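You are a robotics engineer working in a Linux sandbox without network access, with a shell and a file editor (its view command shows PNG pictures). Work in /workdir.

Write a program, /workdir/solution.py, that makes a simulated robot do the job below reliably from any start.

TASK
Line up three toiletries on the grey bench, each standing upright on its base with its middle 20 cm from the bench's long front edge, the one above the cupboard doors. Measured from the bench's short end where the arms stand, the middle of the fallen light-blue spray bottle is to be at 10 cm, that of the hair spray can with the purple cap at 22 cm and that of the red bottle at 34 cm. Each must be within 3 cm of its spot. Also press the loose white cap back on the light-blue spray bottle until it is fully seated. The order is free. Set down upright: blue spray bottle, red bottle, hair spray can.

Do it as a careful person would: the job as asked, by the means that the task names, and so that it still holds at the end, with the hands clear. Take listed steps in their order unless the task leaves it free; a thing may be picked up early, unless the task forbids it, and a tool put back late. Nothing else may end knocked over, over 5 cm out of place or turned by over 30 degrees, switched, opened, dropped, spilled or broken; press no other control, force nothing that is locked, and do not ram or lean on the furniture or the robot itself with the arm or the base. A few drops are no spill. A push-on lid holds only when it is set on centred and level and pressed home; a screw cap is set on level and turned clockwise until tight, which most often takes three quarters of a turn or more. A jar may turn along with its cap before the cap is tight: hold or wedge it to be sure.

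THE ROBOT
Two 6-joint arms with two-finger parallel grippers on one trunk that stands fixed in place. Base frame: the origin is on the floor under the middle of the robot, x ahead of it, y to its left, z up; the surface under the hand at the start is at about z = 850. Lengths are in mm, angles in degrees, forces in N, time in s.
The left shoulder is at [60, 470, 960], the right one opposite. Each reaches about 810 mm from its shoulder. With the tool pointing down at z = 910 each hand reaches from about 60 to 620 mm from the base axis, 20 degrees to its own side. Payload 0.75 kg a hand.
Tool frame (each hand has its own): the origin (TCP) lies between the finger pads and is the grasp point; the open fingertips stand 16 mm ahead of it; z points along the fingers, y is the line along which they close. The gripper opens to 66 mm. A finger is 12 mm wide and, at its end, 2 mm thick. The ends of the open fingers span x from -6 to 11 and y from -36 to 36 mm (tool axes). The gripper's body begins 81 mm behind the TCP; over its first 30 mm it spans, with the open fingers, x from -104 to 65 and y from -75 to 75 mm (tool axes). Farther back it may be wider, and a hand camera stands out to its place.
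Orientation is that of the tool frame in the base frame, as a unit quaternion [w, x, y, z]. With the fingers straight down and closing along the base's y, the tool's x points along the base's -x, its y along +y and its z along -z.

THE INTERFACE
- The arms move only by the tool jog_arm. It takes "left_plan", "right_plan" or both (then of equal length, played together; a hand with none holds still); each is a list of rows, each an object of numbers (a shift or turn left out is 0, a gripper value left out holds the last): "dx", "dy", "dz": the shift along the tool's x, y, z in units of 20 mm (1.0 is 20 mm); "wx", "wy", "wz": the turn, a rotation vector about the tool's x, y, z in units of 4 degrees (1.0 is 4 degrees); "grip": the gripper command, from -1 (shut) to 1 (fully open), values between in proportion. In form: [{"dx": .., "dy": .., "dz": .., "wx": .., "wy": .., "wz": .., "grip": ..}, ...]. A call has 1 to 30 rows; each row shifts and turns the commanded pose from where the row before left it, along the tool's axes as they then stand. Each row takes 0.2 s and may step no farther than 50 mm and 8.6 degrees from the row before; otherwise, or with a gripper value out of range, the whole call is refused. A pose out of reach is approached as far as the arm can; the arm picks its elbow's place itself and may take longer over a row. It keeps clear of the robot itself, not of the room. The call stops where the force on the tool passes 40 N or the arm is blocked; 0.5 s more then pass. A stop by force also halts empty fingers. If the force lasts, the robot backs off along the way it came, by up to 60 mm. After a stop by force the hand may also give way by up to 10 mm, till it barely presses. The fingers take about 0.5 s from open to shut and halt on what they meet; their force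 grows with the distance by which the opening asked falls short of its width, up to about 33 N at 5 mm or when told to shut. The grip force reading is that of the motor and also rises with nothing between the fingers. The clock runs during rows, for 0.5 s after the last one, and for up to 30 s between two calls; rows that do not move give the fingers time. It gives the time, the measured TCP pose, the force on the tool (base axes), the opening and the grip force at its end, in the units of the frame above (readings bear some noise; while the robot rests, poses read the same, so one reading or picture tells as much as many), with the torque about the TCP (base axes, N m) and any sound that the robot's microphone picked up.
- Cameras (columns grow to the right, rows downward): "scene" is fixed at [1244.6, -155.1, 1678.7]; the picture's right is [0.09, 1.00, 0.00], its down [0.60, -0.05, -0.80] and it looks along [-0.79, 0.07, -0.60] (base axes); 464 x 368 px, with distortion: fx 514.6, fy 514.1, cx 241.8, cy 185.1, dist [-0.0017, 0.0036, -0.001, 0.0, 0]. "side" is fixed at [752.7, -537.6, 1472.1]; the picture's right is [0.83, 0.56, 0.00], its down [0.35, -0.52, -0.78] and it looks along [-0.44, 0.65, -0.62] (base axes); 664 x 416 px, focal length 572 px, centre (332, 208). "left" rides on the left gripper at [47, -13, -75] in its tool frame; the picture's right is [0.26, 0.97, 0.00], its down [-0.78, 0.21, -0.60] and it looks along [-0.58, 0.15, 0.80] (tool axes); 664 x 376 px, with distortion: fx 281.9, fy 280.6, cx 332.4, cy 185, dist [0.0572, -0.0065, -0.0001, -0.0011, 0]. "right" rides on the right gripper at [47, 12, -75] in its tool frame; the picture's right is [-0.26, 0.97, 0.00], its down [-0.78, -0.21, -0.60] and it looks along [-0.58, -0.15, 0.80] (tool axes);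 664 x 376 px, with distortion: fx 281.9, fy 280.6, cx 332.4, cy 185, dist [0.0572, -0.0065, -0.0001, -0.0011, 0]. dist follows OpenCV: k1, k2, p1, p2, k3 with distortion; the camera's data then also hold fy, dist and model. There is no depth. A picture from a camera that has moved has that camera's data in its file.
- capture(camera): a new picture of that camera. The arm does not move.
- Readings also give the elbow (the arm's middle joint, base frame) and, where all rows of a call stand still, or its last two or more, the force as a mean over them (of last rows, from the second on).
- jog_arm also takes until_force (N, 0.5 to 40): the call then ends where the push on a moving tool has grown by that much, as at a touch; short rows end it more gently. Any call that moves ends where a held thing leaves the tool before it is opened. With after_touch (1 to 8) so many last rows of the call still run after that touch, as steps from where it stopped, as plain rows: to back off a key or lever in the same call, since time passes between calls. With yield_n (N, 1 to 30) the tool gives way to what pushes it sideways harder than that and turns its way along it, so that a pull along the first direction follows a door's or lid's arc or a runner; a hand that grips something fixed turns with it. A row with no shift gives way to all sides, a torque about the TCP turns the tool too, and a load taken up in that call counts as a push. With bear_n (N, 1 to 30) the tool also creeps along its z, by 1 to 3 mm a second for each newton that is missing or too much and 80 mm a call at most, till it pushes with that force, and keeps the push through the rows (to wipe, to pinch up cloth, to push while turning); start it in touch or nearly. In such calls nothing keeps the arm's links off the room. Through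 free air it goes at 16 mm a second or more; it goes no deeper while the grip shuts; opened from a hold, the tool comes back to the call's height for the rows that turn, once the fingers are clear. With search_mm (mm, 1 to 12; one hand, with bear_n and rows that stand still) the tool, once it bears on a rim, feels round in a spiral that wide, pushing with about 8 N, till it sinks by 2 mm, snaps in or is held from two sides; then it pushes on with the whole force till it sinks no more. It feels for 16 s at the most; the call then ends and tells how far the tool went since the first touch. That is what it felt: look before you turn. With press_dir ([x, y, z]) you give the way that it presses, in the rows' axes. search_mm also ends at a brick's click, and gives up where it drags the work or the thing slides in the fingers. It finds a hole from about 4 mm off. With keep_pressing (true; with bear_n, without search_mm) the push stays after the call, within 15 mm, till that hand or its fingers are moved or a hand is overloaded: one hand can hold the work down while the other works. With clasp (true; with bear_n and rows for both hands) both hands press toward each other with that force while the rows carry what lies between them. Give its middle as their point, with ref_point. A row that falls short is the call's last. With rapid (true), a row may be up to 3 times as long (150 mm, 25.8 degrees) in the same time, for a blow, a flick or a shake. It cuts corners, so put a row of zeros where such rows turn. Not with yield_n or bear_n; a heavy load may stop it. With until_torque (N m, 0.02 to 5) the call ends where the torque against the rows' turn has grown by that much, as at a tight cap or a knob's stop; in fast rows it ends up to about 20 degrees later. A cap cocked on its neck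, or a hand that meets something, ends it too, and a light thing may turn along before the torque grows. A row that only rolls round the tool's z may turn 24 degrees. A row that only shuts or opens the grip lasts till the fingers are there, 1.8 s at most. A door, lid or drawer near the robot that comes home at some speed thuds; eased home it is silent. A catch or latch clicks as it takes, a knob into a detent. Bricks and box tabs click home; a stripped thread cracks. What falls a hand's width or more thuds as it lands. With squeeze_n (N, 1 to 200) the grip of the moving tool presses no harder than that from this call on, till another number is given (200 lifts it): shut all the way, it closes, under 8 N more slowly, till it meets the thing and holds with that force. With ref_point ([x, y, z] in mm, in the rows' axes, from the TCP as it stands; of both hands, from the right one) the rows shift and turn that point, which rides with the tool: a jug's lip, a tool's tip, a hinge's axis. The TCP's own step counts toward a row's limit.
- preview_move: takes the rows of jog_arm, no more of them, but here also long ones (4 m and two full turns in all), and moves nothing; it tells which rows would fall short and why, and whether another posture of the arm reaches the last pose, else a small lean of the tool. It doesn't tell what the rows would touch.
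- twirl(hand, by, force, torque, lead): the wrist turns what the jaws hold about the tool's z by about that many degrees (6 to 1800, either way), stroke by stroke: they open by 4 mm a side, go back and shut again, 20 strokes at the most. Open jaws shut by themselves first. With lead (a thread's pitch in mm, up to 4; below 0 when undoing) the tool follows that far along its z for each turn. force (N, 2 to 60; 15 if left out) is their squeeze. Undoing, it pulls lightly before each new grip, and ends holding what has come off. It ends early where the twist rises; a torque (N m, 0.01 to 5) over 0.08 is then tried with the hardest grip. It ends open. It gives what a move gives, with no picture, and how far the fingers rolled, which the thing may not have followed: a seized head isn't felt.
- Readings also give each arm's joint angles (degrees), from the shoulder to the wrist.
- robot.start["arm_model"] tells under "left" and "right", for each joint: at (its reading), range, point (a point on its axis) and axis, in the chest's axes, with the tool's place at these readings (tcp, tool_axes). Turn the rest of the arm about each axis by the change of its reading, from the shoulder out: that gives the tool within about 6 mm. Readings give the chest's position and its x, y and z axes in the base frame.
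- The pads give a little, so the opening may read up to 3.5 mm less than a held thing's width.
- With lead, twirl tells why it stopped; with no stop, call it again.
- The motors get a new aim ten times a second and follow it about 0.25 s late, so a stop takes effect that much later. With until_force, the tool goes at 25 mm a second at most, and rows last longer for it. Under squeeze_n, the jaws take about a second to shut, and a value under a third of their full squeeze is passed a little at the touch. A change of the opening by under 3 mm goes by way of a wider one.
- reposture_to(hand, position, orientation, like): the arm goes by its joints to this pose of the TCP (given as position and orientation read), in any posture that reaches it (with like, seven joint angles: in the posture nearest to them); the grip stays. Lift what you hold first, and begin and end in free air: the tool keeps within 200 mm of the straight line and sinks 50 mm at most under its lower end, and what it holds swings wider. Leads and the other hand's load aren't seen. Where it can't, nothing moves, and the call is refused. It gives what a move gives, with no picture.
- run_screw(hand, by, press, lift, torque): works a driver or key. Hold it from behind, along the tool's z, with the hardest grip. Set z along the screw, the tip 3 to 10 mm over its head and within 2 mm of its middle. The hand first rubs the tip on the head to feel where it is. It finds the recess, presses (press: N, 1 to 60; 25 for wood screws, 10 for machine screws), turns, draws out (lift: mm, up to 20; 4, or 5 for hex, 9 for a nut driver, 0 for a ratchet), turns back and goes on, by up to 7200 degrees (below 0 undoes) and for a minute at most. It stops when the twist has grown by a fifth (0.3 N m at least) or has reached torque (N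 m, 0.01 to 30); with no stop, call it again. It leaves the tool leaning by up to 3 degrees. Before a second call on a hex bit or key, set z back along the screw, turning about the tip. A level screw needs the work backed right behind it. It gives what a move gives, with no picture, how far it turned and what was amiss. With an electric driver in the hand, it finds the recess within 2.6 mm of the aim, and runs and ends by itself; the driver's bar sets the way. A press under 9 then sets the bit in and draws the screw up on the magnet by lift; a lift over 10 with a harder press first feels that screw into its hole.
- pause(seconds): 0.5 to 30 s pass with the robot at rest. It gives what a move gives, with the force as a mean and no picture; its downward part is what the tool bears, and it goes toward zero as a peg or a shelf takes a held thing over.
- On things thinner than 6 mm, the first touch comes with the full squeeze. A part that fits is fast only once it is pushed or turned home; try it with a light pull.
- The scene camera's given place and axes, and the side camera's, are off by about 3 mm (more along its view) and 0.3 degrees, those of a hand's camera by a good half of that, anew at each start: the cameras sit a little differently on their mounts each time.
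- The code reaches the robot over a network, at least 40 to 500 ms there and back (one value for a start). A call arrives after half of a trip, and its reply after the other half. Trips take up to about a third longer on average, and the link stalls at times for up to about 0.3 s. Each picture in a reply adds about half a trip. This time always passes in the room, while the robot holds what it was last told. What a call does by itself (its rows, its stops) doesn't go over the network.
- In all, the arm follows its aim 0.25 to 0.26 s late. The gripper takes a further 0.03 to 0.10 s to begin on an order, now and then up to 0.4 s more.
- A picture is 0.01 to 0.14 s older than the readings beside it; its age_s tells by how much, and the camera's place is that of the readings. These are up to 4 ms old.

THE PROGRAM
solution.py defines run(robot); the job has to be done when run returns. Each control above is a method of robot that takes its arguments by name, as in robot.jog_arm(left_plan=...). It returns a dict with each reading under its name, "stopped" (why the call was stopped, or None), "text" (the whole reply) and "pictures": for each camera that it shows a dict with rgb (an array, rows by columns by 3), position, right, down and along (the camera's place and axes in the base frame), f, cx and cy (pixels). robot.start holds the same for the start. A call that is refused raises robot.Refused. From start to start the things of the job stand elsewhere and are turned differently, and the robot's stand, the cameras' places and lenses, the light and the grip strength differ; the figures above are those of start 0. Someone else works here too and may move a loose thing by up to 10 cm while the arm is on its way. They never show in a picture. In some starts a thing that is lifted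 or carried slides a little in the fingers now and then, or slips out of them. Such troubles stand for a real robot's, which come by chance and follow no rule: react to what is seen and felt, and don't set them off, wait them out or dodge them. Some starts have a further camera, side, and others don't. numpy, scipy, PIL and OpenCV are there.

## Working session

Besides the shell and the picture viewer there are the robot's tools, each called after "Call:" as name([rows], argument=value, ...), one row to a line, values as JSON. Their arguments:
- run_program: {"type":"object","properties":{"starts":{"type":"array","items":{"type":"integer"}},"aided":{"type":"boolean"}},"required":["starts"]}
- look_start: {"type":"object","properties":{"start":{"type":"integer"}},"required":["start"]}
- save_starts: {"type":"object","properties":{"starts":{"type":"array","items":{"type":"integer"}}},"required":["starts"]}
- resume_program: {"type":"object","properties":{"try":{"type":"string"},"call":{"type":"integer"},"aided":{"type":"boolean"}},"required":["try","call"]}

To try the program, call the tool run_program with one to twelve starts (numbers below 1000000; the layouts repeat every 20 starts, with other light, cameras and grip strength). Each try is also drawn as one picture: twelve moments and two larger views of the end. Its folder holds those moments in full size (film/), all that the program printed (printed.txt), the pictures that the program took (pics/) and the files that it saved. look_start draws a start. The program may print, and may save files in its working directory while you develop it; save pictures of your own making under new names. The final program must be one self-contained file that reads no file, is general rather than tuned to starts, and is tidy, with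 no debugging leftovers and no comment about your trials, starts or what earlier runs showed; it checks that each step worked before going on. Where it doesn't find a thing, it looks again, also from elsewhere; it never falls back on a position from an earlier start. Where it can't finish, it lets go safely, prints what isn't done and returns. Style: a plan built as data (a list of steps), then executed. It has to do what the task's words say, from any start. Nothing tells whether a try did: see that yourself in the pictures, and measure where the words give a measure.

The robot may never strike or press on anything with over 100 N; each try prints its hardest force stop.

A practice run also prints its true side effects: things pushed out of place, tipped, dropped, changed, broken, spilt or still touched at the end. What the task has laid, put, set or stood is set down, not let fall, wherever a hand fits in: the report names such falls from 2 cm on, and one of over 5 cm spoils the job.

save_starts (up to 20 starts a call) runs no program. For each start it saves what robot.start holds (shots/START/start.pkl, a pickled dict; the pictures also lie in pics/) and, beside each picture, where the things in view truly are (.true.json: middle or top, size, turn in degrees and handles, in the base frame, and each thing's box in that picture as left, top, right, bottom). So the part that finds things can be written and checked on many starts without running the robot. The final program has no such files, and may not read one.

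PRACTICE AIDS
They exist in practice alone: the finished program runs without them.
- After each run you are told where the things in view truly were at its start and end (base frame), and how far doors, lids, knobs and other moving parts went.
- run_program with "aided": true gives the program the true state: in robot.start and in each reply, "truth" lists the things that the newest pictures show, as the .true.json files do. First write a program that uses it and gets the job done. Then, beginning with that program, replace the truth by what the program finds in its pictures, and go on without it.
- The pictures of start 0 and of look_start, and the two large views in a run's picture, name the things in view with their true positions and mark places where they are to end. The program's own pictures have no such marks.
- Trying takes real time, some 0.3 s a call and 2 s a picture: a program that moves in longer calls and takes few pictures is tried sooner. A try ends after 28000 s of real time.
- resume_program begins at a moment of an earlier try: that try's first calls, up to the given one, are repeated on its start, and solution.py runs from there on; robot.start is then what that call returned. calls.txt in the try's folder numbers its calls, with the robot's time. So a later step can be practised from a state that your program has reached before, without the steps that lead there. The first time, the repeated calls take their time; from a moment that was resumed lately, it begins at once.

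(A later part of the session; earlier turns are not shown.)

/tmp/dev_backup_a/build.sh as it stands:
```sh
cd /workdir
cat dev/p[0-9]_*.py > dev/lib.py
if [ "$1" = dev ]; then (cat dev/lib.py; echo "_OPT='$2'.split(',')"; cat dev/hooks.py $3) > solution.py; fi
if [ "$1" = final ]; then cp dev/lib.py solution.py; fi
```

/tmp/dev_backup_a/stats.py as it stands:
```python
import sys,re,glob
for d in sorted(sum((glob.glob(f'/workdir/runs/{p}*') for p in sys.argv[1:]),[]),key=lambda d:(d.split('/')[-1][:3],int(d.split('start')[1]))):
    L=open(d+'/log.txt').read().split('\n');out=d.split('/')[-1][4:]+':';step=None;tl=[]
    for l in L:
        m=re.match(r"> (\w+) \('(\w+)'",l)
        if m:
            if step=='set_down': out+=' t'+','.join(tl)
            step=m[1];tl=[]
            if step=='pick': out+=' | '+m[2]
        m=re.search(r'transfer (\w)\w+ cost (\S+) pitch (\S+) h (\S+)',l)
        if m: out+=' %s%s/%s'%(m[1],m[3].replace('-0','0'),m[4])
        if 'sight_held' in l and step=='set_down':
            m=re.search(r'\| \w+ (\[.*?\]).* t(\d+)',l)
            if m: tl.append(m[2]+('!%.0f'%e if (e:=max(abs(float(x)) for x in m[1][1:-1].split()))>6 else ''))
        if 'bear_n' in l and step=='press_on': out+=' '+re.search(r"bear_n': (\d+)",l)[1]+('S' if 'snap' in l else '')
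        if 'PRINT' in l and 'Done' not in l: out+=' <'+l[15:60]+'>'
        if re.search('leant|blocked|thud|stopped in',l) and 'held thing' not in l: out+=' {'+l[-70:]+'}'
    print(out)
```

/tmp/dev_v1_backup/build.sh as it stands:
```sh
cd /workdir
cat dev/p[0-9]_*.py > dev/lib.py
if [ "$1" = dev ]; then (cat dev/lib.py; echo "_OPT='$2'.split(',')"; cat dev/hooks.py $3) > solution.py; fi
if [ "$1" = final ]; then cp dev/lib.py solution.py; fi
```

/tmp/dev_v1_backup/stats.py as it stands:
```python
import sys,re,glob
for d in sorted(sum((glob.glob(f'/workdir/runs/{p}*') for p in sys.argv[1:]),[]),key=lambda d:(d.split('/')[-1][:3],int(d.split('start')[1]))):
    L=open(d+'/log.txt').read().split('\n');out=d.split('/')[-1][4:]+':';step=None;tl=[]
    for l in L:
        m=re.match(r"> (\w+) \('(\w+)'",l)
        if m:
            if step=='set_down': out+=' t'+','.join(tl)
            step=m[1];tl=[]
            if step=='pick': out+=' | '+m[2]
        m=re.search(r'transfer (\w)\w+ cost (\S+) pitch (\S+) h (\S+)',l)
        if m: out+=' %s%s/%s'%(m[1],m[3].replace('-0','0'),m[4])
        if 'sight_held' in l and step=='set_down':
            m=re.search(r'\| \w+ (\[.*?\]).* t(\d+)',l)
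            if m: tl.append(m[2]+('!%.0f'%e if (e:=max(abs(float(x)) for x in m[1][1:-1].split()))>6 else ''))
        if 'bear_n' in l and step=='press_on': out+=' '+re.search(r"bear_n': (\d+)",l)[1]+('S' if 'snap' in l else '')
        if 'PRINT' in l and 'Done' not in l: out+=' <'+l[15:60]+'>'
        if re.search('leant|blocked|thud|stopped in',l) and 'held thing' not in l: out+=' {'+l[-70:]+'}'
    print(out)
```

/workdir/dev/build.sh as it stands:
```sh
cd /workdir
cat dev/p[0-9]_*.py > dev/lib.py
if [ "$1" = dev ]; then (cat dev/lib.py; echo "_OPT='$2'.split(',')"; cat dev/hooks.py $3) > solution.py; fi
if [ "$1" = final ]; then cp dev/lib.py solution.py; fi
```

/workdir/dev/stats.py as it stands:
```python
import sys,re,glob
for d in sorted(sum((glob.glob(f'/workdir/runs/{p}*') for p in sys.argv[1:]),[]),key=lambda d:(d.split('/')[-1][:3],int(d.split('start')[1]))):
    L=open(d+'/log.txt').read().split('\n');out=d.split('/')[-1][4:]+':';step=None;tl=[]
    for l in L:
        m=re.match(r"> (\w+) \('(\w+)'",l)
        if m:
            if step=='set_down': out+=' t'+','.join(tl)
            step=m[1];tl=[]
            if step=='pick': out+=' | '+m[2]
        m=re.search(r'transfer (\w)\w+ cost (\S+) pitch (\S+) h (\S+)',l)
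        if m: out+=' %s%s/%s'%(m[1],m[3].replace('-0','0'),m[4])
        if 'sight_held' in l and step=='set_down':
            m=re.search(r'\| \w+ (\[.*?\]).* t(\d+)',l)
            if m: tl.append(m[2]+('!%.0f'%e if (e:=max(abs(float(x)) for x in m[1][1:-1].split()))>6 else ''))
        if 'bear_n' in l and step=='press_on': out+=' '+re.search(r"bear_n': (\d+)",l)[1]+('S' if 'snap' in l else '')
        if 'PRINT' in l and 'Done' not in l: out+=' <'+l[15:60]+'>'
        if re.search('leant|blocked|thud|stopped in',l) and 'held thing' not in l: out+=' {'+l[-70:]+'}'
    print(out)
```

Call:
run_program(starts=[409,408,412,418,419,411,416,417,406,415], aided=true)

```text
start 409: the program ran to its end; ended at 325 s after 211 calls; force stops 1, the hardest at 40 N; side effects: none; picture: runs/020_start409/film.png
truly, at the start (base frame, mm): face mist bottle middle [471.0, -70.0, 872.0], turned 90.0 degrees; bench front top [1100.0, 2.0, 850.0], turned 90.0 degrees; hair oil bottle middle [618.0, 70.0, 932.0], turned 126.0 degrees; hair spray can middle [421.0, 1.0, 927.0], turned 85.0 degrees; lid middle [421.0, 1.0, 994.0], turned 85.0 degrees; spray cap middle [430.0, -150.0, 874.0], turned 90.0 degrees; bottle cap middle [412.0, -192.0, 865.0], turned 166.0 degrees; hair gel bottle middle [399.0, -244.0, 864.0], turned 166.0 degrees; spray bottle trigger middle [421.0, -404.0, 1075.0], turned to -0.0 degrees (shut 0.0, open 20.0); spray bottle middle [385.0, -410.0, 985.0], turned -170.0 degrees; face mist spray button middle [564.0, -70.0, 872.0], slid to -0.0 (shut 0.0, open 5.0); hair oil flip lid middle [618.0, 70.0, 1020.0], turned to -0.0 degrees (shut 0.0, open 150.0); rinsing beaker middle [550.0, -440.0, 900.0], turned 90.0 degrees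; hand cream bottle middle [677.0, -282.0, 864.0], turned -122.0 degrees; toothbrush mug middle [445.0, -555.0, 1170.0], turned -170.0 degrees; toothbrush middle [467.0, -543.0, 1218.0], turned 34.0 degrees
truly, at the end (base frame, mm): face mist bottle middle [419.0, -56.0, 931.0], turned 51.0 degrees; bench front top [1100.0, 2.0, 850.0], turned 90.0 degrees; hair oil bottle middle [661.0, -62.0, 932.0], turned 21.0 degrees; hair spray can middle [548.0, -60.0, 927.0], turned 115.0 degrees; spray bottle trigger middle [421.0, -404.0, 1075.0], turned to -0.0 degrees (shut 0.0, open 20.0); spray cap middle [419.0, -56.0, 1017.0], turned 84.0 degrees; spray bottle middle [385.0, -410.0, 985.0], turned -170.0 degrees; hair gel bottle middle [399.0, -244.0, 864.0], turned 166.0 degrees; bottle cap middle [412.0, -192.0, 865.0], turned 166.0 degrees; lid middle [548.0, -60.0, 994.0], turned 115.0 degrees; toothbrush middle [467.0, -543.0, 1218.0], turned 34.0 degrees; toothbrush mug middle [445.0, -555.0, 1170.0], turned -170.0 degrees; toothbrush middle [424.0, -569.0, 1218.0], turned -146.0 degrees; hair oil flip lid middle [661.0, -63.0, 1020.0], turned to -0.0 degrees (shut 0.0, open 150.0); rinsing beaker middle [550.0, -440.0, 900.0], turned 90.0 degrees; sponge middle [400.0, -550.0, 866.0]
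truly, parts that move: spray bottle trigger turns from 0 (shut) to 20 (open) degrees: -0 at the start, -0 to -0 on the way, -0 at the end; face mist spray button slides from 0 (shut) to 5 (open) mm: -0 at the start, -0 to -0 on the way, -0 at the end; hair oil flip lid turns from 0 (shut) to 150 (open) degrees: -0 at the start, -0 to -0 on the way, -0 at the end
Done.

start 408: the program ran to its end; ended at 261 s after 177 calls; force stops 0; side effects: none; picture: runs/020_start408/film.png
truly, at the start (base frame, mm): face mist bottle middle [421.0, -70.0, 872.0], turned 90.0 degrees; bench front top [1050.0, 2.0, 850.0], turned 90.0 degrees; hair oil bottle middle [602.0, 50.0, 932.0], turned 53.0 degrees; hair spray can middle [376.0, 0.0, 927.0], turned 72.0 degrees; lid middle [376.0, 0.0, 994.0], turned 72.0 degrees; spray cap middle [380.0, -150.0, 874.0], turned 90.0 degrees; bottle cap middle [362.0, -192.0, 865.0], turned 166.0 degrees; spray bottle trigger middle [371.0, -404.0, 1075.0], turned to -0.0 degrees (shut 0.0, open 20.0); hair gel bottle middle [349.0, -244.0, 864.0], turned 166.0 degrees; spray bottle middle [335.0, -410.0, 985.0], turned -170.0 degrees; face mist spray button middle [514.0, -70.0, 872.0], slid to -0.0 (shut 0.0, open 5.0); hair oil flip lid middle [602.0, 50.0, 1020.0], turned to -0.0 degrees (shut 0.0, open 150.0); rinsing beaker middle [500.0, -440.0, 900.0], turned 90.0 degrees; hand cream bottle middle [627.0, -282.0, 864.0], turned -122.0 degrees; lid middle [640.0, -430.0, 1051.0], turned -175.0 degrees; sponge middle [350.0, -550.0, 866.0]
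truly, at the end (base frame, mm): face mist bottle middle [369.0, -71.0, 931.0], turned 65.0 degrees; bench front top [1050.0, 2.0, 850.0], turned 90.0 degrees; hair oil bottle middle [609.0, -70.0, 932.0], turned 3.0 degrees; hair spray can middle [492.0, -73.0, 927.0], turned 76.0 degrees; spray bottle trigger middle [371.0, -404.0, 1075.0], turned to -0.0 degrees (shut 0.0, open 20.0); spray cap middle [369.0, -71.0, 1017.0], turned 126.0 degrees; spray bottle middle [335.0, -410.0, 985.0], turned -170.0 degrees; lid middle [492.0, -73.0, 994.0], turned 76.0 degrees; hair gel bottle middle [349.0, -244.0, 864.0], turned 166.0 degrees; bottle cap middle [362.0, -192.0, 865.0], turned 166.0 degrees; hair oil flip lid middle [609.0, -70.0, 1020.0], turned to -0.0 degrees (shut 0.0, open 150.0); rinsing beaker middle [500.0, -440.0, 900.0], turned 90.0 degrees; lid middle [640.0, -430.0, 1051.0], turned -175.0 degrees; sponge middle [350.0, -550.0, 866.0]; hand cream bottle middle [627.0, -282.0, 864.0], turned -122.0 degrees
truly, parts that move: spray bottle trigger turns from 0 (shut) to 20 (open) degrees: -0 at the start, -0 to -0 on the way, -0 at the end; face mist spray button slides from 0 (shut) to 5 (open) mm: -0 at the start, -0 to -0 on the way, -0 at the end; hair oil flip lid turns from 0 (shut) to 150 (open) degrees: -0 at the start, -0 to -0 on the way, -0 at the end
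Done.

start 412: the program ran to its end; ended at 294 s after 170 calls; force stops 0; side effects: none; picture: runs/020_start412/film.png
truly, at the start (base frame, mm): face mist bottle middle [421.0, -120.0, 872.0], turned 90.0 degrees; bench front top [1050.0, -48.0, 850.0], turned 90.0 degrees; hair oil bottle middle [558.0, -21.0, 932.0], turned -7.0 degrees; hair spray can middle [348.0, 16.0, 927.0], turned 17.0 degrees; lid middle [348.0, 16.0, 994.0], turned 17.0 degrees; spray bottle trigger middle [371.0, -454.0, 1075.0], turned to -0.0 degrees (shut 0.0, open 20.0); hair gel bottle middle [349.0, -294.0, 864.0], turned 166.0 degrees; spray cap middle [380.0, -200.0, 874.0], turned 90.0 degrees; bottle cap middle [362.0, -242.0, 865.0], turned 166.0 degrees; spray bottle middle [335.0, -460.0, 985.0], turned -170.0 degrees; rinsing beaker middle [500.0, -490.0, 900.0], turned 90.0 degrees; face mist spray button middle [514.0, -120.0, 872.0], slid to -0.0 (shut 0.0, open 5.0); hair oil flip lid middle [558.0, -21.0, 1020.0], turned to -0.0 degrees (shut 0.0, open 150.0); hand cream bottle middle [627.0, -332.0, 864.0], turned -122.0 degrees; lid middle [640.0, -480.0, 1051.0], turned -175.0 degrees; mouthwash bottle middle [640.0, -480.0, 956.0], turned -175.0 degrees
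truly, at the end (base frame, mm): face mist bottle middle [369.0, -118.0, 931.0], turned 79.0 degrees; hair oil bottle middle [613.0, -118.0, 932.0], turned -5.0 degrees; hair spray can middle [492.0, -122.0, 927.0], turned 36.0 degrees; spray cap middle [369.0, -118.0, 1017.0], turned 159.0 degrees; spray bottle trigger middle [371.0, -454.0, 1075.0], turned to -0.0 degrees (shut 0.0, open 20.0); lid middle [492.0, -122.0, 994.0], turned 36.0 degrees; bottle cap middle [362.0, -242.0, 865.0], turned 166.0 degrees; hair gel bottle middle [349.0, -294.0, 864.0], turned 166.0 degrees; spray bottle middle [335.0, -460.0, 985.0], turned -170.0 degrees; hair oil flip lid middle [613.0, -118.0, 1020.0], turned to -0.0 degrees (shut 0.0, open 150.0); toothbrush middle [417.0, -593.0, 1218.0], turned 34.0 degrees; toothbrush mug middle [395.0, -605.0, 1170.0], turned -170.0 degrees; toothbrush middle [374.0, -619.0, 1218.0], turned -146.0 degrees; rinsing beaker middle [500.0, -490.0, 900.0], turned 90.0 degrees; lid middle [640.0, -480.0, 1051.0], turned -175.0 degrees; hand cream bottle middle [627.0, -332.0, 864.0], turned -122.0 degrees
truly, parts that move: spray bottle trigger turns from 0 (shut) to 20 (open) degrees: -0 at the start, -0 to -0 on the way, -0 at the end; face mist spray button slides from 0 (shut) to 5 (open) mm: -0 at the start, -0 to -0 on the way, -0 at the end; hair oil flip lid turns from 0 (shut) to 150 (open) degrees: -0 at the start, -0 to -0 on the way, -0 at the end; right bench cupboard door turns from 0 (shut) to 108 (open) degrees: 0 at the start, 0 to 0 on the way, 0 at the end
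Done.

start 418: the program ran to its end; ended at 419 s after 254 calls; force stops 0; side effects: none; picture: runs/020_start418/film.png
truly, at the start (base frame, mm): face mist bottle middle [421.0, -70.0, 872.0], turned 90.0 degrees; bench front top [1050.0, 2.0, 850.0], turned 90.0 degrees; hair oil bottle middle [552.0, -2.0, 932.0], turned 21.0 degrees; hair spray can middle [377.0, 18.0, 927.0], turned -68.0 degrees; lid middle [377.0, 18.0, 994.0], turned -68.0 degrees; spray cap middle [380.0, -150.0, 874.0], turned 90.0 degrees; bottle cap middle [362.0, -192.0, 865.0], turned 166.0 degrees; hair gel bottle middle [349.0, -244.0, 864.0], turned 166.0 degrees; hair oil flip lid middle [552.0, -2.0, 1020.0], turned to -0.0 degrees (shut 0.0, open 150.0); spray bottle middle [335.0, -410.0, 985.0], turned -170.0 degrees; face mist spray button middle [514.0, -70.0, 872.0], slid to -0.0 (shut 0.0, open 5.0); rinsing beaker middle [500.0, -440.0, 900.0], turned 90.0 degrees; toothbrush mug middle [395.0, -555.0, 1170.0], turned -170.0 degrees; hand cream bottle middle [627.0, -282.0, 864.0], turned -122.0 degrees; lid middle [640.0, -430.0, 1051.0], turned -175.0 degrees
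truly, at the end (base frame, mm): face mist bottle middle [369.0, -60.0, 931.0], turned 64.0 degrees; hair oil bottle middle [613.0, -61.0, 932.0], turned -1.0 degrees; hair spray can middle [493.0, -64.0, 927.0], turned -28.0 degrees; spray bottle trigger middle [371.0, -404.0, 1075.0], turned to -0.0 degrees (shut 0.0, open 20.0); spray cap middle [369.0, -60.0, 1017.0], turned 179.0 degrees; spray bottle middle [335.0, -410.0, 985.0], turned -170.0 degrees; hair gel bottle middle [349.0, -244.0, 864.0], turned 166.0 degrees; lid middle [493.0, -64.0, 994.0], turned -28.0 degrees; bottle cap middle [362.0, -192.0, 865.0], turned 166.0 degrees; toothbrush mug middle [395.0, -555.0, 1170.0], turned -170.0 degrees; hair oil flip lid middle [613.0, -61.0, 1020.0], turned to -0.0 degrees (shut 0.0, open 150.0); rinsing beaker middle [500.0, -440.0, 900.0], turned 90.0 degrees; lid middle [640.0, -430.0, 1051.0], turned -175.0 degrees; sponge middle [350.0, -550.0, 866.0]; hand cream bottle middle [627.0, -282.0, 864.0], turned -122.0 degrees
truly, parts that move: hair oil flip lid turns from 0 (shut) to 150 (open) degrees: -0 at the start, -0 to -0 on the way, -0 at the end; face mist spray button slides from 0 (shut) to 5 (open) mm: -0 at the start, -0 to -0 on the way, -0 at the end; spray bottle trigger turns from 0 (shut) to 20 (open) degrees: -0 at the start, -0 to -0 on the way, -0 at the end; right bench cupboard door turns from 0 (shut) to 108 (open) degrees: 0 at the start, 0 to 0 on the way, 0 at the end
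Setback: the red bottle has slid in the fingers
Done.

start 419: the program ran to its end; ended at 292 s after 180 calls; force stops 0; side effects: none; picture: runs/020_start419/film.png
truly, at the start (base frame, mm): face mist bottle middle [421.0, -120.0, 872.0], turned 90.0 degrees; bench front top [1050.0, -48.0, 850.0], turned 90.0 degrees; hair oil bottle middle [527.0, -36.0, 932.0], turned -77.0 degrees; hair spray can middle [339.0, -8.0, 927.0], turned 155.0 degrees; lid middle [339.0, -8.0, 994.0], turned 155.0 degrees; hair oil flip lid middle [527.0, -36.0, 1020.0], turned to -0.0 degrees (shut 0.0, open 150.0); spray cap middle [380.0, -200.0, 874.0], turned 90.0 degrees; bottle cap middle [362.0, -242.0, 865.0], turned 166.0 degrees; hair gel bottle middle [349.0, -294.0, 864.0], turned 166.0 degrees; spray bottle middle [335.0, -460.0, 985.0], turned -170.0 degrees; face mist spray button middle [514.0, -120.0, 872.0], slid to -0.0 (shut 0.0, open 5.0); rinsing beaker middle [500.0, -490.0, 900.0], turned 90.0 degrees; hand cream bottle middle [627.0, -332.0, 864.0], turned -122.0 degrees
truly, at the end (base frame, mm): face mist bottle middle [371.0, -121.0, 931.0], turned 87.0 degrees; bench front top [1050.0, -48.0, 850.0], turned 90.0 degrees; hair oil bottle middle [609.0, -120.0, 932.0], turned -164.0 degrees; hair spray can middle [495.0, -121.0, 927.0], turned 178.0 degrees; spray cap middle [371.0, -121.0, 1017.0], turned 102.0 degrees; spray bottle trigger middle [371.0, -453.0, 1075.0], turned to -0.0 degrees (shut 0.0, open 20.0); lid middle [495.0, -121.0, 994.0], turned 178.0 degrees; bottle cap middle [362.0, -242.0, 865.0], turned 166.0 degrees; hair gel bottle middle [349.0, -294.0, 864.0], turned 166.0 degrees; spray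 bottle middle [335.0, -460.0, 985.0], turned -170.0 degrees; hair oil flip lid middle [609.0, -120.0, 1020.0], turned to -0.0 degrees (shut 0.0, open 150.0); rinsing beaker middle [500.0, -490.0, 900.0], turned 90.0 degrees
truly, parts that move: hair oil flip lid turns from 0 (shut) to 150 (open) degrees: -0 at the start, -0 to -0 on the way, -0 at the end; face mist spray button slides from 0 (shut) to 5 (open) mm: -0 at the start, -0 to -0 on the way, -0 at the end; spray bottle trigger turns from 0 (shut) to 20 (open) degrees: -0 at the start, -0 to -0 on the way, -0 at the end
Done.

start 411: the program ran to its end; ended at 277 s after 185 calls; force stops 0; side effects: none; picture: runs/020_start411/film.png
truly, at the start (base frame, mm): face mist bottle middle [421.0, -120.0, 872.0], turned 90.0 degrees; bench front top [1050.0, -48.0, 850.0], turned 90.0 degrees; hair oil bottle middle [488.0, 40.0, 932.0], turned -144.0 degrees; hair spray can middle [380.0, 53.0, 927.0], turned -33.0 degrees; lid middle [380.0, 53.0, 994.0], turned -33.0 degrees; hair oil flip lid middle [488.0, 40.0, 1020.0], turned to -0.0 degrees (shut 0.0, open 150.0); spray cap middle [380.0, -200.0, 874.0], turned 90.0 degrees; bottle cap middle [362.0, -242.0, 865.0], turned 166.0 degrees; hair gel bottle middle [349.0, -294.0, 864.0], turned 166.0 degrees; spray bottle trigger middle [371.0, -454.0, 1075.0], turned to -0.0 degrees (shut 0.0, open 20.0); face mist spray button middle [514.0, -120.0, 872.0], slid to -0.0 (shut 0.0, open 5.0); spray bottle middle [335.0, -460.0, 985.0], turned -170.0 degrees; rinsing beaker middle [500.0, -490.0, 900.0], turned 90.0 degrees; hand cream bottle middle [627.0, -332.0, 864.0], turned -122.0 degrees
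truly, at the end (base frame, mm): face mist bottle middle [372.0, -121.0, 931.0], turned 57.0 degrees; hair oil bottle middle [615.0, -120.0, 932.0], turned 167.0 degrees; hair spray can middle [497.0, -122.0, 927.0], turned -13.0 degrees; spray cap middle [372.0, -121.0, 1017.0], turned 129.0 degrees; spray bottle trigger middle [371.0, -454.0, 1075.0], turned to -0.0 degrees (shut 0.0, open 20.0); lid middle [497.0, -122.0, 994.0], turned -13.0 degrees; bottle cap middle [362.0, -242.0, 865.0], turned 166.0 degrees; hair gel bottle middle [349.0, -294.0, 864.0], turned 166.0 degrees; spray bottle middle [335.0, -460.0, 985.0], turned -170.0 degrees; hair oil flip lid middle [615.0, -119.0, 1020.0], turned to -0.0 degrees (shut 0.0, open 150.0); rinsing beaker middle [500.0, -490.0, 900.0], turned 90.0 degrees; lid middle [640.0, -480.0, 1051.0], turned -175.0 degrees
truly, parts that move: hair oil flip lid turns from 0 (shut) to 150 (open) degrees: -0 at the start, -0 to -0 on the way, -0 at the end; spray bottle trigger turns from 0 (shut) to 20 (open) degrees: -0 at the start, -0 to -0 on the way, -0 at the end; face mist spray button slides from 0 (shut) to 5 (open) mm: -0 at the start, -0 to -0 on the way, -0 at the end
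Done.

start 416: the program ran to its end; ended at 260 s after 184 calls; force stops 0; side effects: none; picture: runs/020_start416/film.png
truly, at the start (base frame, mm): face mist bottle middle [421.0, -70.0, 872.0], turned 90.0 degrees; bench front top [1050.0, 2.0, 850.0], turned 90.0 degrees; hair oil bottle middle [457.0, 51.0, 932.0], turned 146.0 degrees; hair spray can middle [354.0, -7.0, 927.0], turned 89.0 degrees; lid middle [354.0, -7.0, 994.0], turned 89.0 degrees; hair oil flip lid middle [457.0, 51.0, 1020.0], turned to -0.0 degrees (shut 0.0, open 150.0); spray bottle trigger middle [371.0, -404.0, 1075.0], turned to -0.0 degrees (shut 0.0, open 20.0); spray cap middle [380.0, -150.0, 874.0], turned 90.0 degrees; bottle cap middle [362.0, -192.0, 865.0], turned 166.0 degrees; hair gel bottle middle [349.0, -244.0, 864.0], turned 166.0 degrees; spray bottle middle [335.0, -410.0, 985.0], turned -170.0 degrees; face mist spray button middle [514.0, -70.0, 872.0], slid to -0.0 (shut 0.0, open 5.0); toothbrush middle [417.0, -543.0, 1218.0], turned 34.0 degrees; toothbrush mug middle [395.0, -555.0, 1170.0], turned -170.0 degrees; rinsing beaker middle [500.0, -440.0, 900.0], turned 90.0 degrees; toothbrush middle [374.0, -569.0, 1218.0], turned -146.0 degrees
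truly, at the end (base frame, mm): face mist bottle middle [372.0, -69.0, 931.0], turned 82.0 degrees; bench front top [1050.0, 2.0, 850.0], turned 90.0 degrees; hair oil bottle middle [613.0, -70.0, 932.0], turned 142.0 degrees; hair spray can middle [493.0, -67.0, 927.0], turned 145.0 degrees; spray bottle trigger middle [371.0, -404.0, 1075.0], turned to -0.0 degrees (shut 0.0, open 20.0); spray cap middle [372.0, -69.0, 1017.0], turned 96.0 degrees; spray bottle middle [335.0, -410.0, 985.0], turned -170.0 degrees; lid middle [493.0, -67.0, 994.0], turned 145.0 degrees; hair gel bottle middle [349.0, -244.0, 864.0], turned 166.0 degrees; bottle cap middle [362.0, -192.0, 865.0], turned 166.0 degrees; toothbrush middle [417.0, -543.0, 1218.0], turned 34.0 degrees; toothbrush mug middle [395.0, -555.0, 1170.0], turned -170.0 degrees; toothbrush middle [374.0, -569.0, 1218.0], turned -146.0 degrees; hair oil flip lid middle [613.0, -70.0, 1020.0], turned to -0.0 degrees (shut 0.0, open 150.0); rinsing beaker middle [500.0, -440.0, 900.0], turned 90.0 degrees; lid middle [640.0, -430.0, 1051.0], turned -175.0 degrees
truly, parts that move: hair oil flip lid turns from 0 (shut) to 150 (open) degrees: -0 at the start, -0 to -0 on the way, -0 at the end; spray bottle trigger turns from 0 (shut) to 20 (open) degrees: -0 at the start, -0 to -0 on the way, -0 at the end; face mist spray button slides from 0 (shut) to 5 (open) mm: -0 at the start, -0 to -0 on the way, -0 at the end
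Done.

start 417: the program ran to its end; ended at 228 s after 172 calls; force stops 0; side effects: none; picture: runs/020_start417/film.png
truly, at the start (base frame, mm): face mist bottle middle [421.0, -120.0, 872.0], turned 90.0 degrees; bench front top [1050.0, -48.0, 850.0], turned 90.0 degrees; hair oil bottle middle [489.0, -30.0, 932.0], turned 55.0 degrees; hair spray can middle [334.0, -43.0, 927.0], turned -8.0 degrees; lid middle [334.0, -43.0, 994.0], turned -8.0 degrees; spray bottle trigger middle [371.0, -453.0, 1075.0], turned to -0.0 degrees (shut 0.0, open 20.0); hair oil flip lid middle [489.0, -30.0, 1020.0], turned to -0.0 degrees (shut 0.0, open 150.0); spray bottle middle [335.0, -460.0, 985.0], turned -170.0 degrees; hair gel bottle middle [349.0, -294.0, 864.0], turned 166.0 degrees; spray cap middle [380.0, -200.0, 874.0], turned 90.0 degrees; bottle cap middle [362.0, -242.0, 865.0], turned 166.0 degrees; face mist spray button middle [514.0, -120.0, 872.0], slid to -0.0 (shut 0.0, open 5.0); toothbrush middle [417.0, -593.0, 1218.0], turned 34.0 degrees; toothbrush mug middle [395.0, -605.0, 1170.0], turned -170.0 degrees; rinsing beaker middle [500.0, -490.0, 900.0], turned 90.0 degrees; lid middle [640.0, -480.0, 1051.0], turned -175.0 degrees
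truly, at the end (base frame, mm): face mist bottle middle [376.0, -123.0, 931.0], turned 128.0 degrees; hair oil bottle middle [613.0, -121.0, 932.0], turned 15.0 degrees; hair spray can middle [493.0, -124.0, 927.0], turned 11.0 degrees; spray cap middle [376.0, -123.0, 1017.0], turned 78.0 degrees; spray bottle trigger middle [371.0, -453.0, 1075.0], turned to -0.0 degrees (shut 0.0, open 20.0); lid middle [493.0, -124.0, 994.0], turned 11.0 degrees; bottle cap middle [362.0, -242.0, 865.0], turned 166.0 degrees; hair gel bottle middle [349.0, -294.0, 864.0], turned 166.0 degrees; spray bottle middle [335.0, -460.0, 985.0], turned -170.0 degrees; hair oil flip lid middle [613.0, -121.0, 1020.0], turned to -0.0 degrees (shut 0.0, open 150.0); toothbrush middle [417.0, -593.0, 1218.0], turned 34.0 degrees; toothbrush mug middle [395.0, -605.0, 1170.0], turned -170.0 degrees; toothbrush middle [375.0, -619.0, 1218.0], turned -146.0 degrees; rinsing beaker middle [500.0, -490.0, 900.0], turned 90.0 degrees; lid middle [640.0, -480.0, 1051.0], turned -175.0 degrees; hand cream bottle middle [627.0, -332.0, 864.0], turned -122.0 degrees
truly, parts that move: spray bottle trigger turns from 0 (shut) to 20 (open) degrees: -0 at the start, -0 to -0 on the way, -0 at the end; hair oil flip lid turns from 0 (shut) to 150 (open) degrees: -0 at the start, -0 to -0 on the way, -0 at the end; face mist spray button slides from 0 (shut) to 5 (open) mm: -0 at the start, -0 to -0 on the way, -0 at the end; right bench cupboard door turns from 0 (shut) to 108 (open) degrees: 0 at the start, 0 to 0 on the way, 0 at the end
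Done.

start 406: the program ran to its end; ended at 269 s after 182 calls; force stops 0; side effects: none; picture: runs/020_start406/film.png
truly, at the start (base frame, mm): face mist bottle middle [471.0, -70.0, 872.0], turned 90.0 degrees; bench front top [1100.0, 2.0, 850.0], turned 90.0 degrees; hair oil bottle middle [519.0, 7.0, 932.0], turned 173.0 degrees; hair spray can middle [409.0, 8.0, 927.0], turned 180.0 degrees; lid middle [409.0, 8.0, 994.0], turned 180.0 degrees; hair oil flip lid middle [519.0, 7.0, 1020.0], turned to -0.0 degrees (shut 0.0, open 150.0); spray bottle trigger middle [421.0, -404.0, 1075.0], turned to -0.0 degrees (shut 0.0, open 20.0); hair gel bottle middle [399.0, -244.0, 864.0], turned 166.0 degrees; spray cap middle [430.0, -150.0, 874.0], turned 90.0 degrees; bottle cap middle [412.0, -192.0, 865.0], turned 166.0 degrees; spray bottle middle [385.0, -410.0, 985.0], turned -170.0 degrees; face mist spray button middle [564.0, -70.0, 872.0], slid to -0.0 (shut 0.0, open 5.0); toothbrush mug middle [445.0, -555.0, 1170.0], turned -170.0 degrees; rinsing beaker middle [550.0, -440.0, 900.0], turned 90.0 degrees
truly, at the end (base frame, mm): face mist bottle middle [423.0, -70.0, 931.0], turned 110.0 degrees; bench front top [1100.0, 2.0, 850.0], turned 90.0 degrees; hair oil bottle middle [658.0, -72.0, 932.0], turned 101.0 degrees; hair spray can middle [542.0, -74.0, 927.0], turned -160.0 degrees; spray bottle trigger middle [421.0, -404.0, 1075.0], turned to -0.0 degrees (shut 0.0, open 20.0); spray cap middle [423.0, -70.0, 1017.0], turned 44.0 degrees; spray bottle middle [385.0, -410.0, 985.0], turned -170.0 degrees; hair gel bottle middle [399.0, -244.0, 864.0], turned 166.0 degrees; bottle cap middle [412.0,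 -192.0, 865.0], turned 166.0 degrees; lid middle [542.0, -74.0, 994.0], turned -160.0 degrees; toothbrush mug middle [445.0, -555.0, 1170.0], turned -170.0 degrees; hair oil flip lid middle [658.0, -72.0, 1020.0], turned to -0.0 degrees (shut 0.0, open 150.0); rinsing beaker middle [550.0, -440.0, 900.0], turned 90.0 degrees; sponge middle [400.0, -550.0, 866.0]
truly, parts that move: hair oil flip lid turns from 0 (shut) to 150 (open) degrees: -0 at the start, -0 to -0 on the way, -0 at the end; spray bottle trigger turns from 0 (shut) to 20 (open) degrees: -0 at the start, -0 to -0 on the way, -0 at the end; face mist spray button slides from 0 (shut) to 5 (open) mm: -0 at the start, -0 to -0 on the way, -0 at the end
Done.

start 415: the program ran to its end; ended at 287 s after 212 calls; force stops 0; side effects: none; picture: runs/020_start415/film.png
truly, at the start (base frame, mm): face mist bottle middle [471.0, -120.0, 872.0], turned 90.0 degrees; bench front top [1100.0, -48.0, 850.0], turned 90.0 degrees; hair oil bottle middle [587.0, 38.0, 932.0], turned -155.0 degrees; hair spray can middle [389.0, 44.0, 927.0], turned -68.0 degrees; lid middle [389.0, 44.0, 994.0], turned -68.0 degrees; spray cap middle [430.0, -200.0, 874.0], turned 90.0 degrees; bottle cap middle [412.0, -242.0, 865.0], turned 166.0 degrees; hair gel bottle middle [399.0, -294.0, 864.0], turned 166.0 degrees; hair oil flip lid middle [587.0, 38.0, 1020.0], turned to -0.0 degrees (shut 0.0, open 150.0); face mist spray button middle [564.0, -120.0, 872.0], slid to -0.0 (shut 0.0, open 5.0); spray bottle trigger middle [421.0, -454.0, 1075.0], turned to -0.0 degrees (shut 0.0, open 20.0); spray bottle middle [385.0, -460.0, 985.0], turned -170.0 degrees; rinsing beaker middle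 [550.0, -490.0, 900.0], turned 90.0 degrees; hand cream bottle middle [677.0, -332.0, 864.0], turned -122.0 degrees
truly, at the end (base frame, mm): face mist bottle middle [416.0, -121.0, 931.0], turned 155.0 degrees; hair oil bottle middle [661.0, -119.0, 932.0], turned -168.0 degrees; hair spray can middle [542.0, -118.0, 927.0], turned -96.0 degrees; spray cap middle [416.0, -121.0, 1017.0], turned 126.0 degrees; spray bottle trigger middle [421.0, -454.0, 1075.0], turned to -0.0 degrees (shut 0.0, open 20.0); lid middle [542.0, -118.0, 994.0], turned -96.0 degrees; bottle cap middle [412.0, -242.0, 865.0], turned 166.0 degrees; hair gel bottle middle [399.0, -294.0, 864.0], turned 166.0 degrees; spray bottle middle [385.0, -460.0, 985.0], turned -170.0 degrees; hair oil flip lid middle [661.0, -119.0, 1020.0], turned to -0.0 degrees (shut 0.0, open 150.0); rinsing beaker middle [550.0, -490.0, 900.0], turned 90.0 degrees
truly, parts that move: hair oil flip lid turns from 0 (shut) to 150 (open) degrees: -0 at the start, -0 to -0 on the way, -0 at the end; face mist spray button slides from 0 (shut) to 5 (open) mm: -0 at the start, -0 to -0 on the way, -0 at the end; spray bottle trigger turns from 0 (shut) to 20 (open) degrees: -0 at the start, -0 to -0 on the way, -0 at the end; right bench cupboard door turns from 0 (shut) to 108 (open) degrees: 0 at the start, 0 to 0 on the way, 0 at the end
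Setback: the blue spray bottle isn't in the fingers
Done.
```

```bash
cd /workdir && python3 dev/stats.py 020; grep -n "stopped in\|leant\|blocked" runs/020_start409/log.txt | cut -c1-250; grep -h "errs" runs/020_start409/log.txt | head -3 | cut -c1-220;  grep -h "errs" runs/020_start418/log.txt | head -2 | cut -c1-220; grep -n -B12 -A6 "isn't in the" runs/020_start415/log.txt | cut -c1-230
```

```text
start406: | red r30/153 t2 | cap r72/33 t1 | spray r0/94 t1 | can l5/86 t0 | cap r72/33 4 12S 3
start408: | can l35/86 t0 | red r22/110 t1 | spray r0/94 t1 | can l5/86 t1 | cap r56/33 4 12S 3
start409: | red l35/96 t1 | can l35/86 t1 | red r35/96 {s are from after the stop); the commanded pose is now the measured one} t0 | spray r0/108 t2 | can l5/86 t2 | cap r72/33 4 12S 3
start411: | can r35/86 t1 | red r35/96 t1 | spray r0/94 t2 | can r50/100 t1 | cap r56/33 4 12S 3
start412: | red r35/110 t1 | cap r72/33 t1 | spray r0/94 t0 | cap r72/33 4S 3 | can l5/86 t2
start415: | red r35/96 t2 | cap r72/33 t0 | spray r0/94 <the blue spray bottle isn't in the fingers> t | can r35/86 t1 | spray r10/95 t3 | cap r64/33 4 12S 3
start416: | red l10/96 t1 | can l35/86 t1 | spray r0/94 t3 | can l20/86 t3 | cap r72/33 4 12S 3
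start417: | red r50/110 t1 | cap r80/33 t1 | spray r0/94 t2 | cap r80/33 4 12S 3 | can l5/86 t2
start418: | can l35/86 t1 | red r22/110 <the red bottle has slid in the fingers> | red r22/110 t2 | cap r72/33 t2 | spray r0/94 t1 | cap r64/33 4 12 19S 3 | can l20/86 t2
start419: | red l22/96 t1 | red r35/96 t1 | spray r0/94 t1 | can l5/86 t2 | cap r80/33 4 12S 3
71:  call 90 jog {} pos [664.3 -66.7 947.1] F [13.3 12.1 2.8] open 34.6 32.8 stopped in row 3 (right hand): the force on the tool passed its limit at 40 N (the readings are from after the stop); the commanded pose is now the measured one
    errs {'right': array([-0.5, -1.4, -1.4, 1. , -0.1, -1.2]), 'left': array([-2.5, 1. , -0.7, -5.1, -1.2, 5.8])} bench (array([323.2, 135.4]), 0.0)
    errs {'right': array([-0.4, -1.4, -1.5, 1. , -0. , -1.2]), 'left': array([-2.4, 1.1, -0.8, -3.2, -2.4, 4.8])} bench (array([323.2, 135.4]), 0.0)
    errs {'right': array([-0.5, -1.4, -1.4, 0.9, -0. , -1.2]), 'left': array([-2.4, 1.2, -0.7, -4.2, -2.5, 5.1])} bench (array([323.2, 135.4]), 0.0)
    errs {'right': array([-0. , 2.7, 0.1, -6.9, -1.2, 2.8]), 'left': array([0.6, -0.5, -0.4, 0.5, 3.8, 0.6])} bench (array([268.3, 138.3]), 0.0)
    errs {'right': array([-0. , 2.7, 0.1, -6.9, -1.2, 2.7]), 'left': array([0.6, -0.6, -0.4, 0.6, 4. , 0.3])} bench (array([268.3, 138.3]), 0.0)
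59-    slide 72 +3 miss [-0.1 0.5 -0.1 -0.7 -0.3 -1.8]
60-  sight 74 | spray [-4.2 -1.9 0.8] ax[57. 0. 0.]/[57. 0. 0.] t90 err [0.7 -1.7 0.2 -2.8 2.6 -1.8] 
61-    slide 76 +4 miss [0.1 0.2 0.3 -0.4 0.1 -0.4]
62-  sight 79 | spray [-3.6 -2. 0.8] ax[57. -0. 0.]/[57. 0. 0.] t90 err [0.6 -1.8 -0.2 -2.4 1.9 -0.9] 
63-    slide 81 +0 miss [-0. 0.2 0.3 -0.6 -0.5 0.5]
64-  call 81 jog {} pos [482.3 -124.5 874.9] F [19.6 15.7 -0.2] open 42.8 33.0 
65-    slide 82 +1 miss [-0.6 0.6 0.1 -2.7 -1.8 -7.6]
66-  sight_held 82 | spray [-3. -1.7 0.9] ax[57. -1. -0.]/[57. 0. -1.] t91 err [0.6 -1.8 -0.2 -2.5 1.9 -0.9] inhand [93.1 1.5 1.2] ax [-57.3 -0.6 -0.4]
67-  transfer right cost 2.1 pitch -0 h 94
68-> set_down ('spray', array([415.6, -124.1, 850. ]), None, False) call 85
69-  call 86 jog {} pos [459.9 -175.1 938.9] F [-11.1 -12.2 -2.8] open 0.0 26.1 stopped in row 14 (right hand): the held thing left the tool; the commanded pose is now the measured one
70-    travel 86 +1 miss [2.2 56.7 -19. 43.6 -45.7 -32.6] 0.1s q [51. 35. 70. -39. 87. 76.]
71:PRINT Setback: the blue spray bottle isn't in the fingers
72-> clear_hands call 86
73-    slide 88 +1 miss [0.4 0.3 0.4 0.9 1.4 -1.6]
74-  glance 88 | red [-1.6 -2.1 -0.3] yaw-1 | can [-2.9 -1.7 0.1] | spray [-3.8 -1.6 0.6] ax[56. -10. 0.]/[56. -10. 0.] t90 | cap [-2.3 -2.1 0. ] 
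75-    travel 92 +1 miss [0.8 -0.5 0.3 2.6 -2.4 5.2] 0.0s q [43. -4. 75. 2. 104. -15.]
76-  find_things 96 | red [-1.7 -2.2 -0.3] yaw-1 | can [-2.8 -1.8 0.2] | spray [-3.5 -1.8 0.8] ax[56. -10. 0.]/[56. -10. 0.] t90 | cap [-2.5 -2.1 -0. ] 
77-    errs {'right': array([1.1, -1.8, -0.3, -5.6, 6.9, 0.9]), 'left': array([-2.2, 2.3, -1.1, -5.8, -3.7, 3.8])} bench (array([315.6, 75.9]), 0.0)
```

```bash
cd /workdir && bash dev/build.sh final && python3 -c "import ast;ast.parse(open('solution.py').read())" && awk 'length>120' solution.py; wc -l solution.py; grep -c "_say\|_pk\|truth" solution.py; diff dev/final_v1.py solution.py | grep -c '^[<>]'; cp solution.py dev/final_v2.py
```

```text
1754 solution.py
0
53
```

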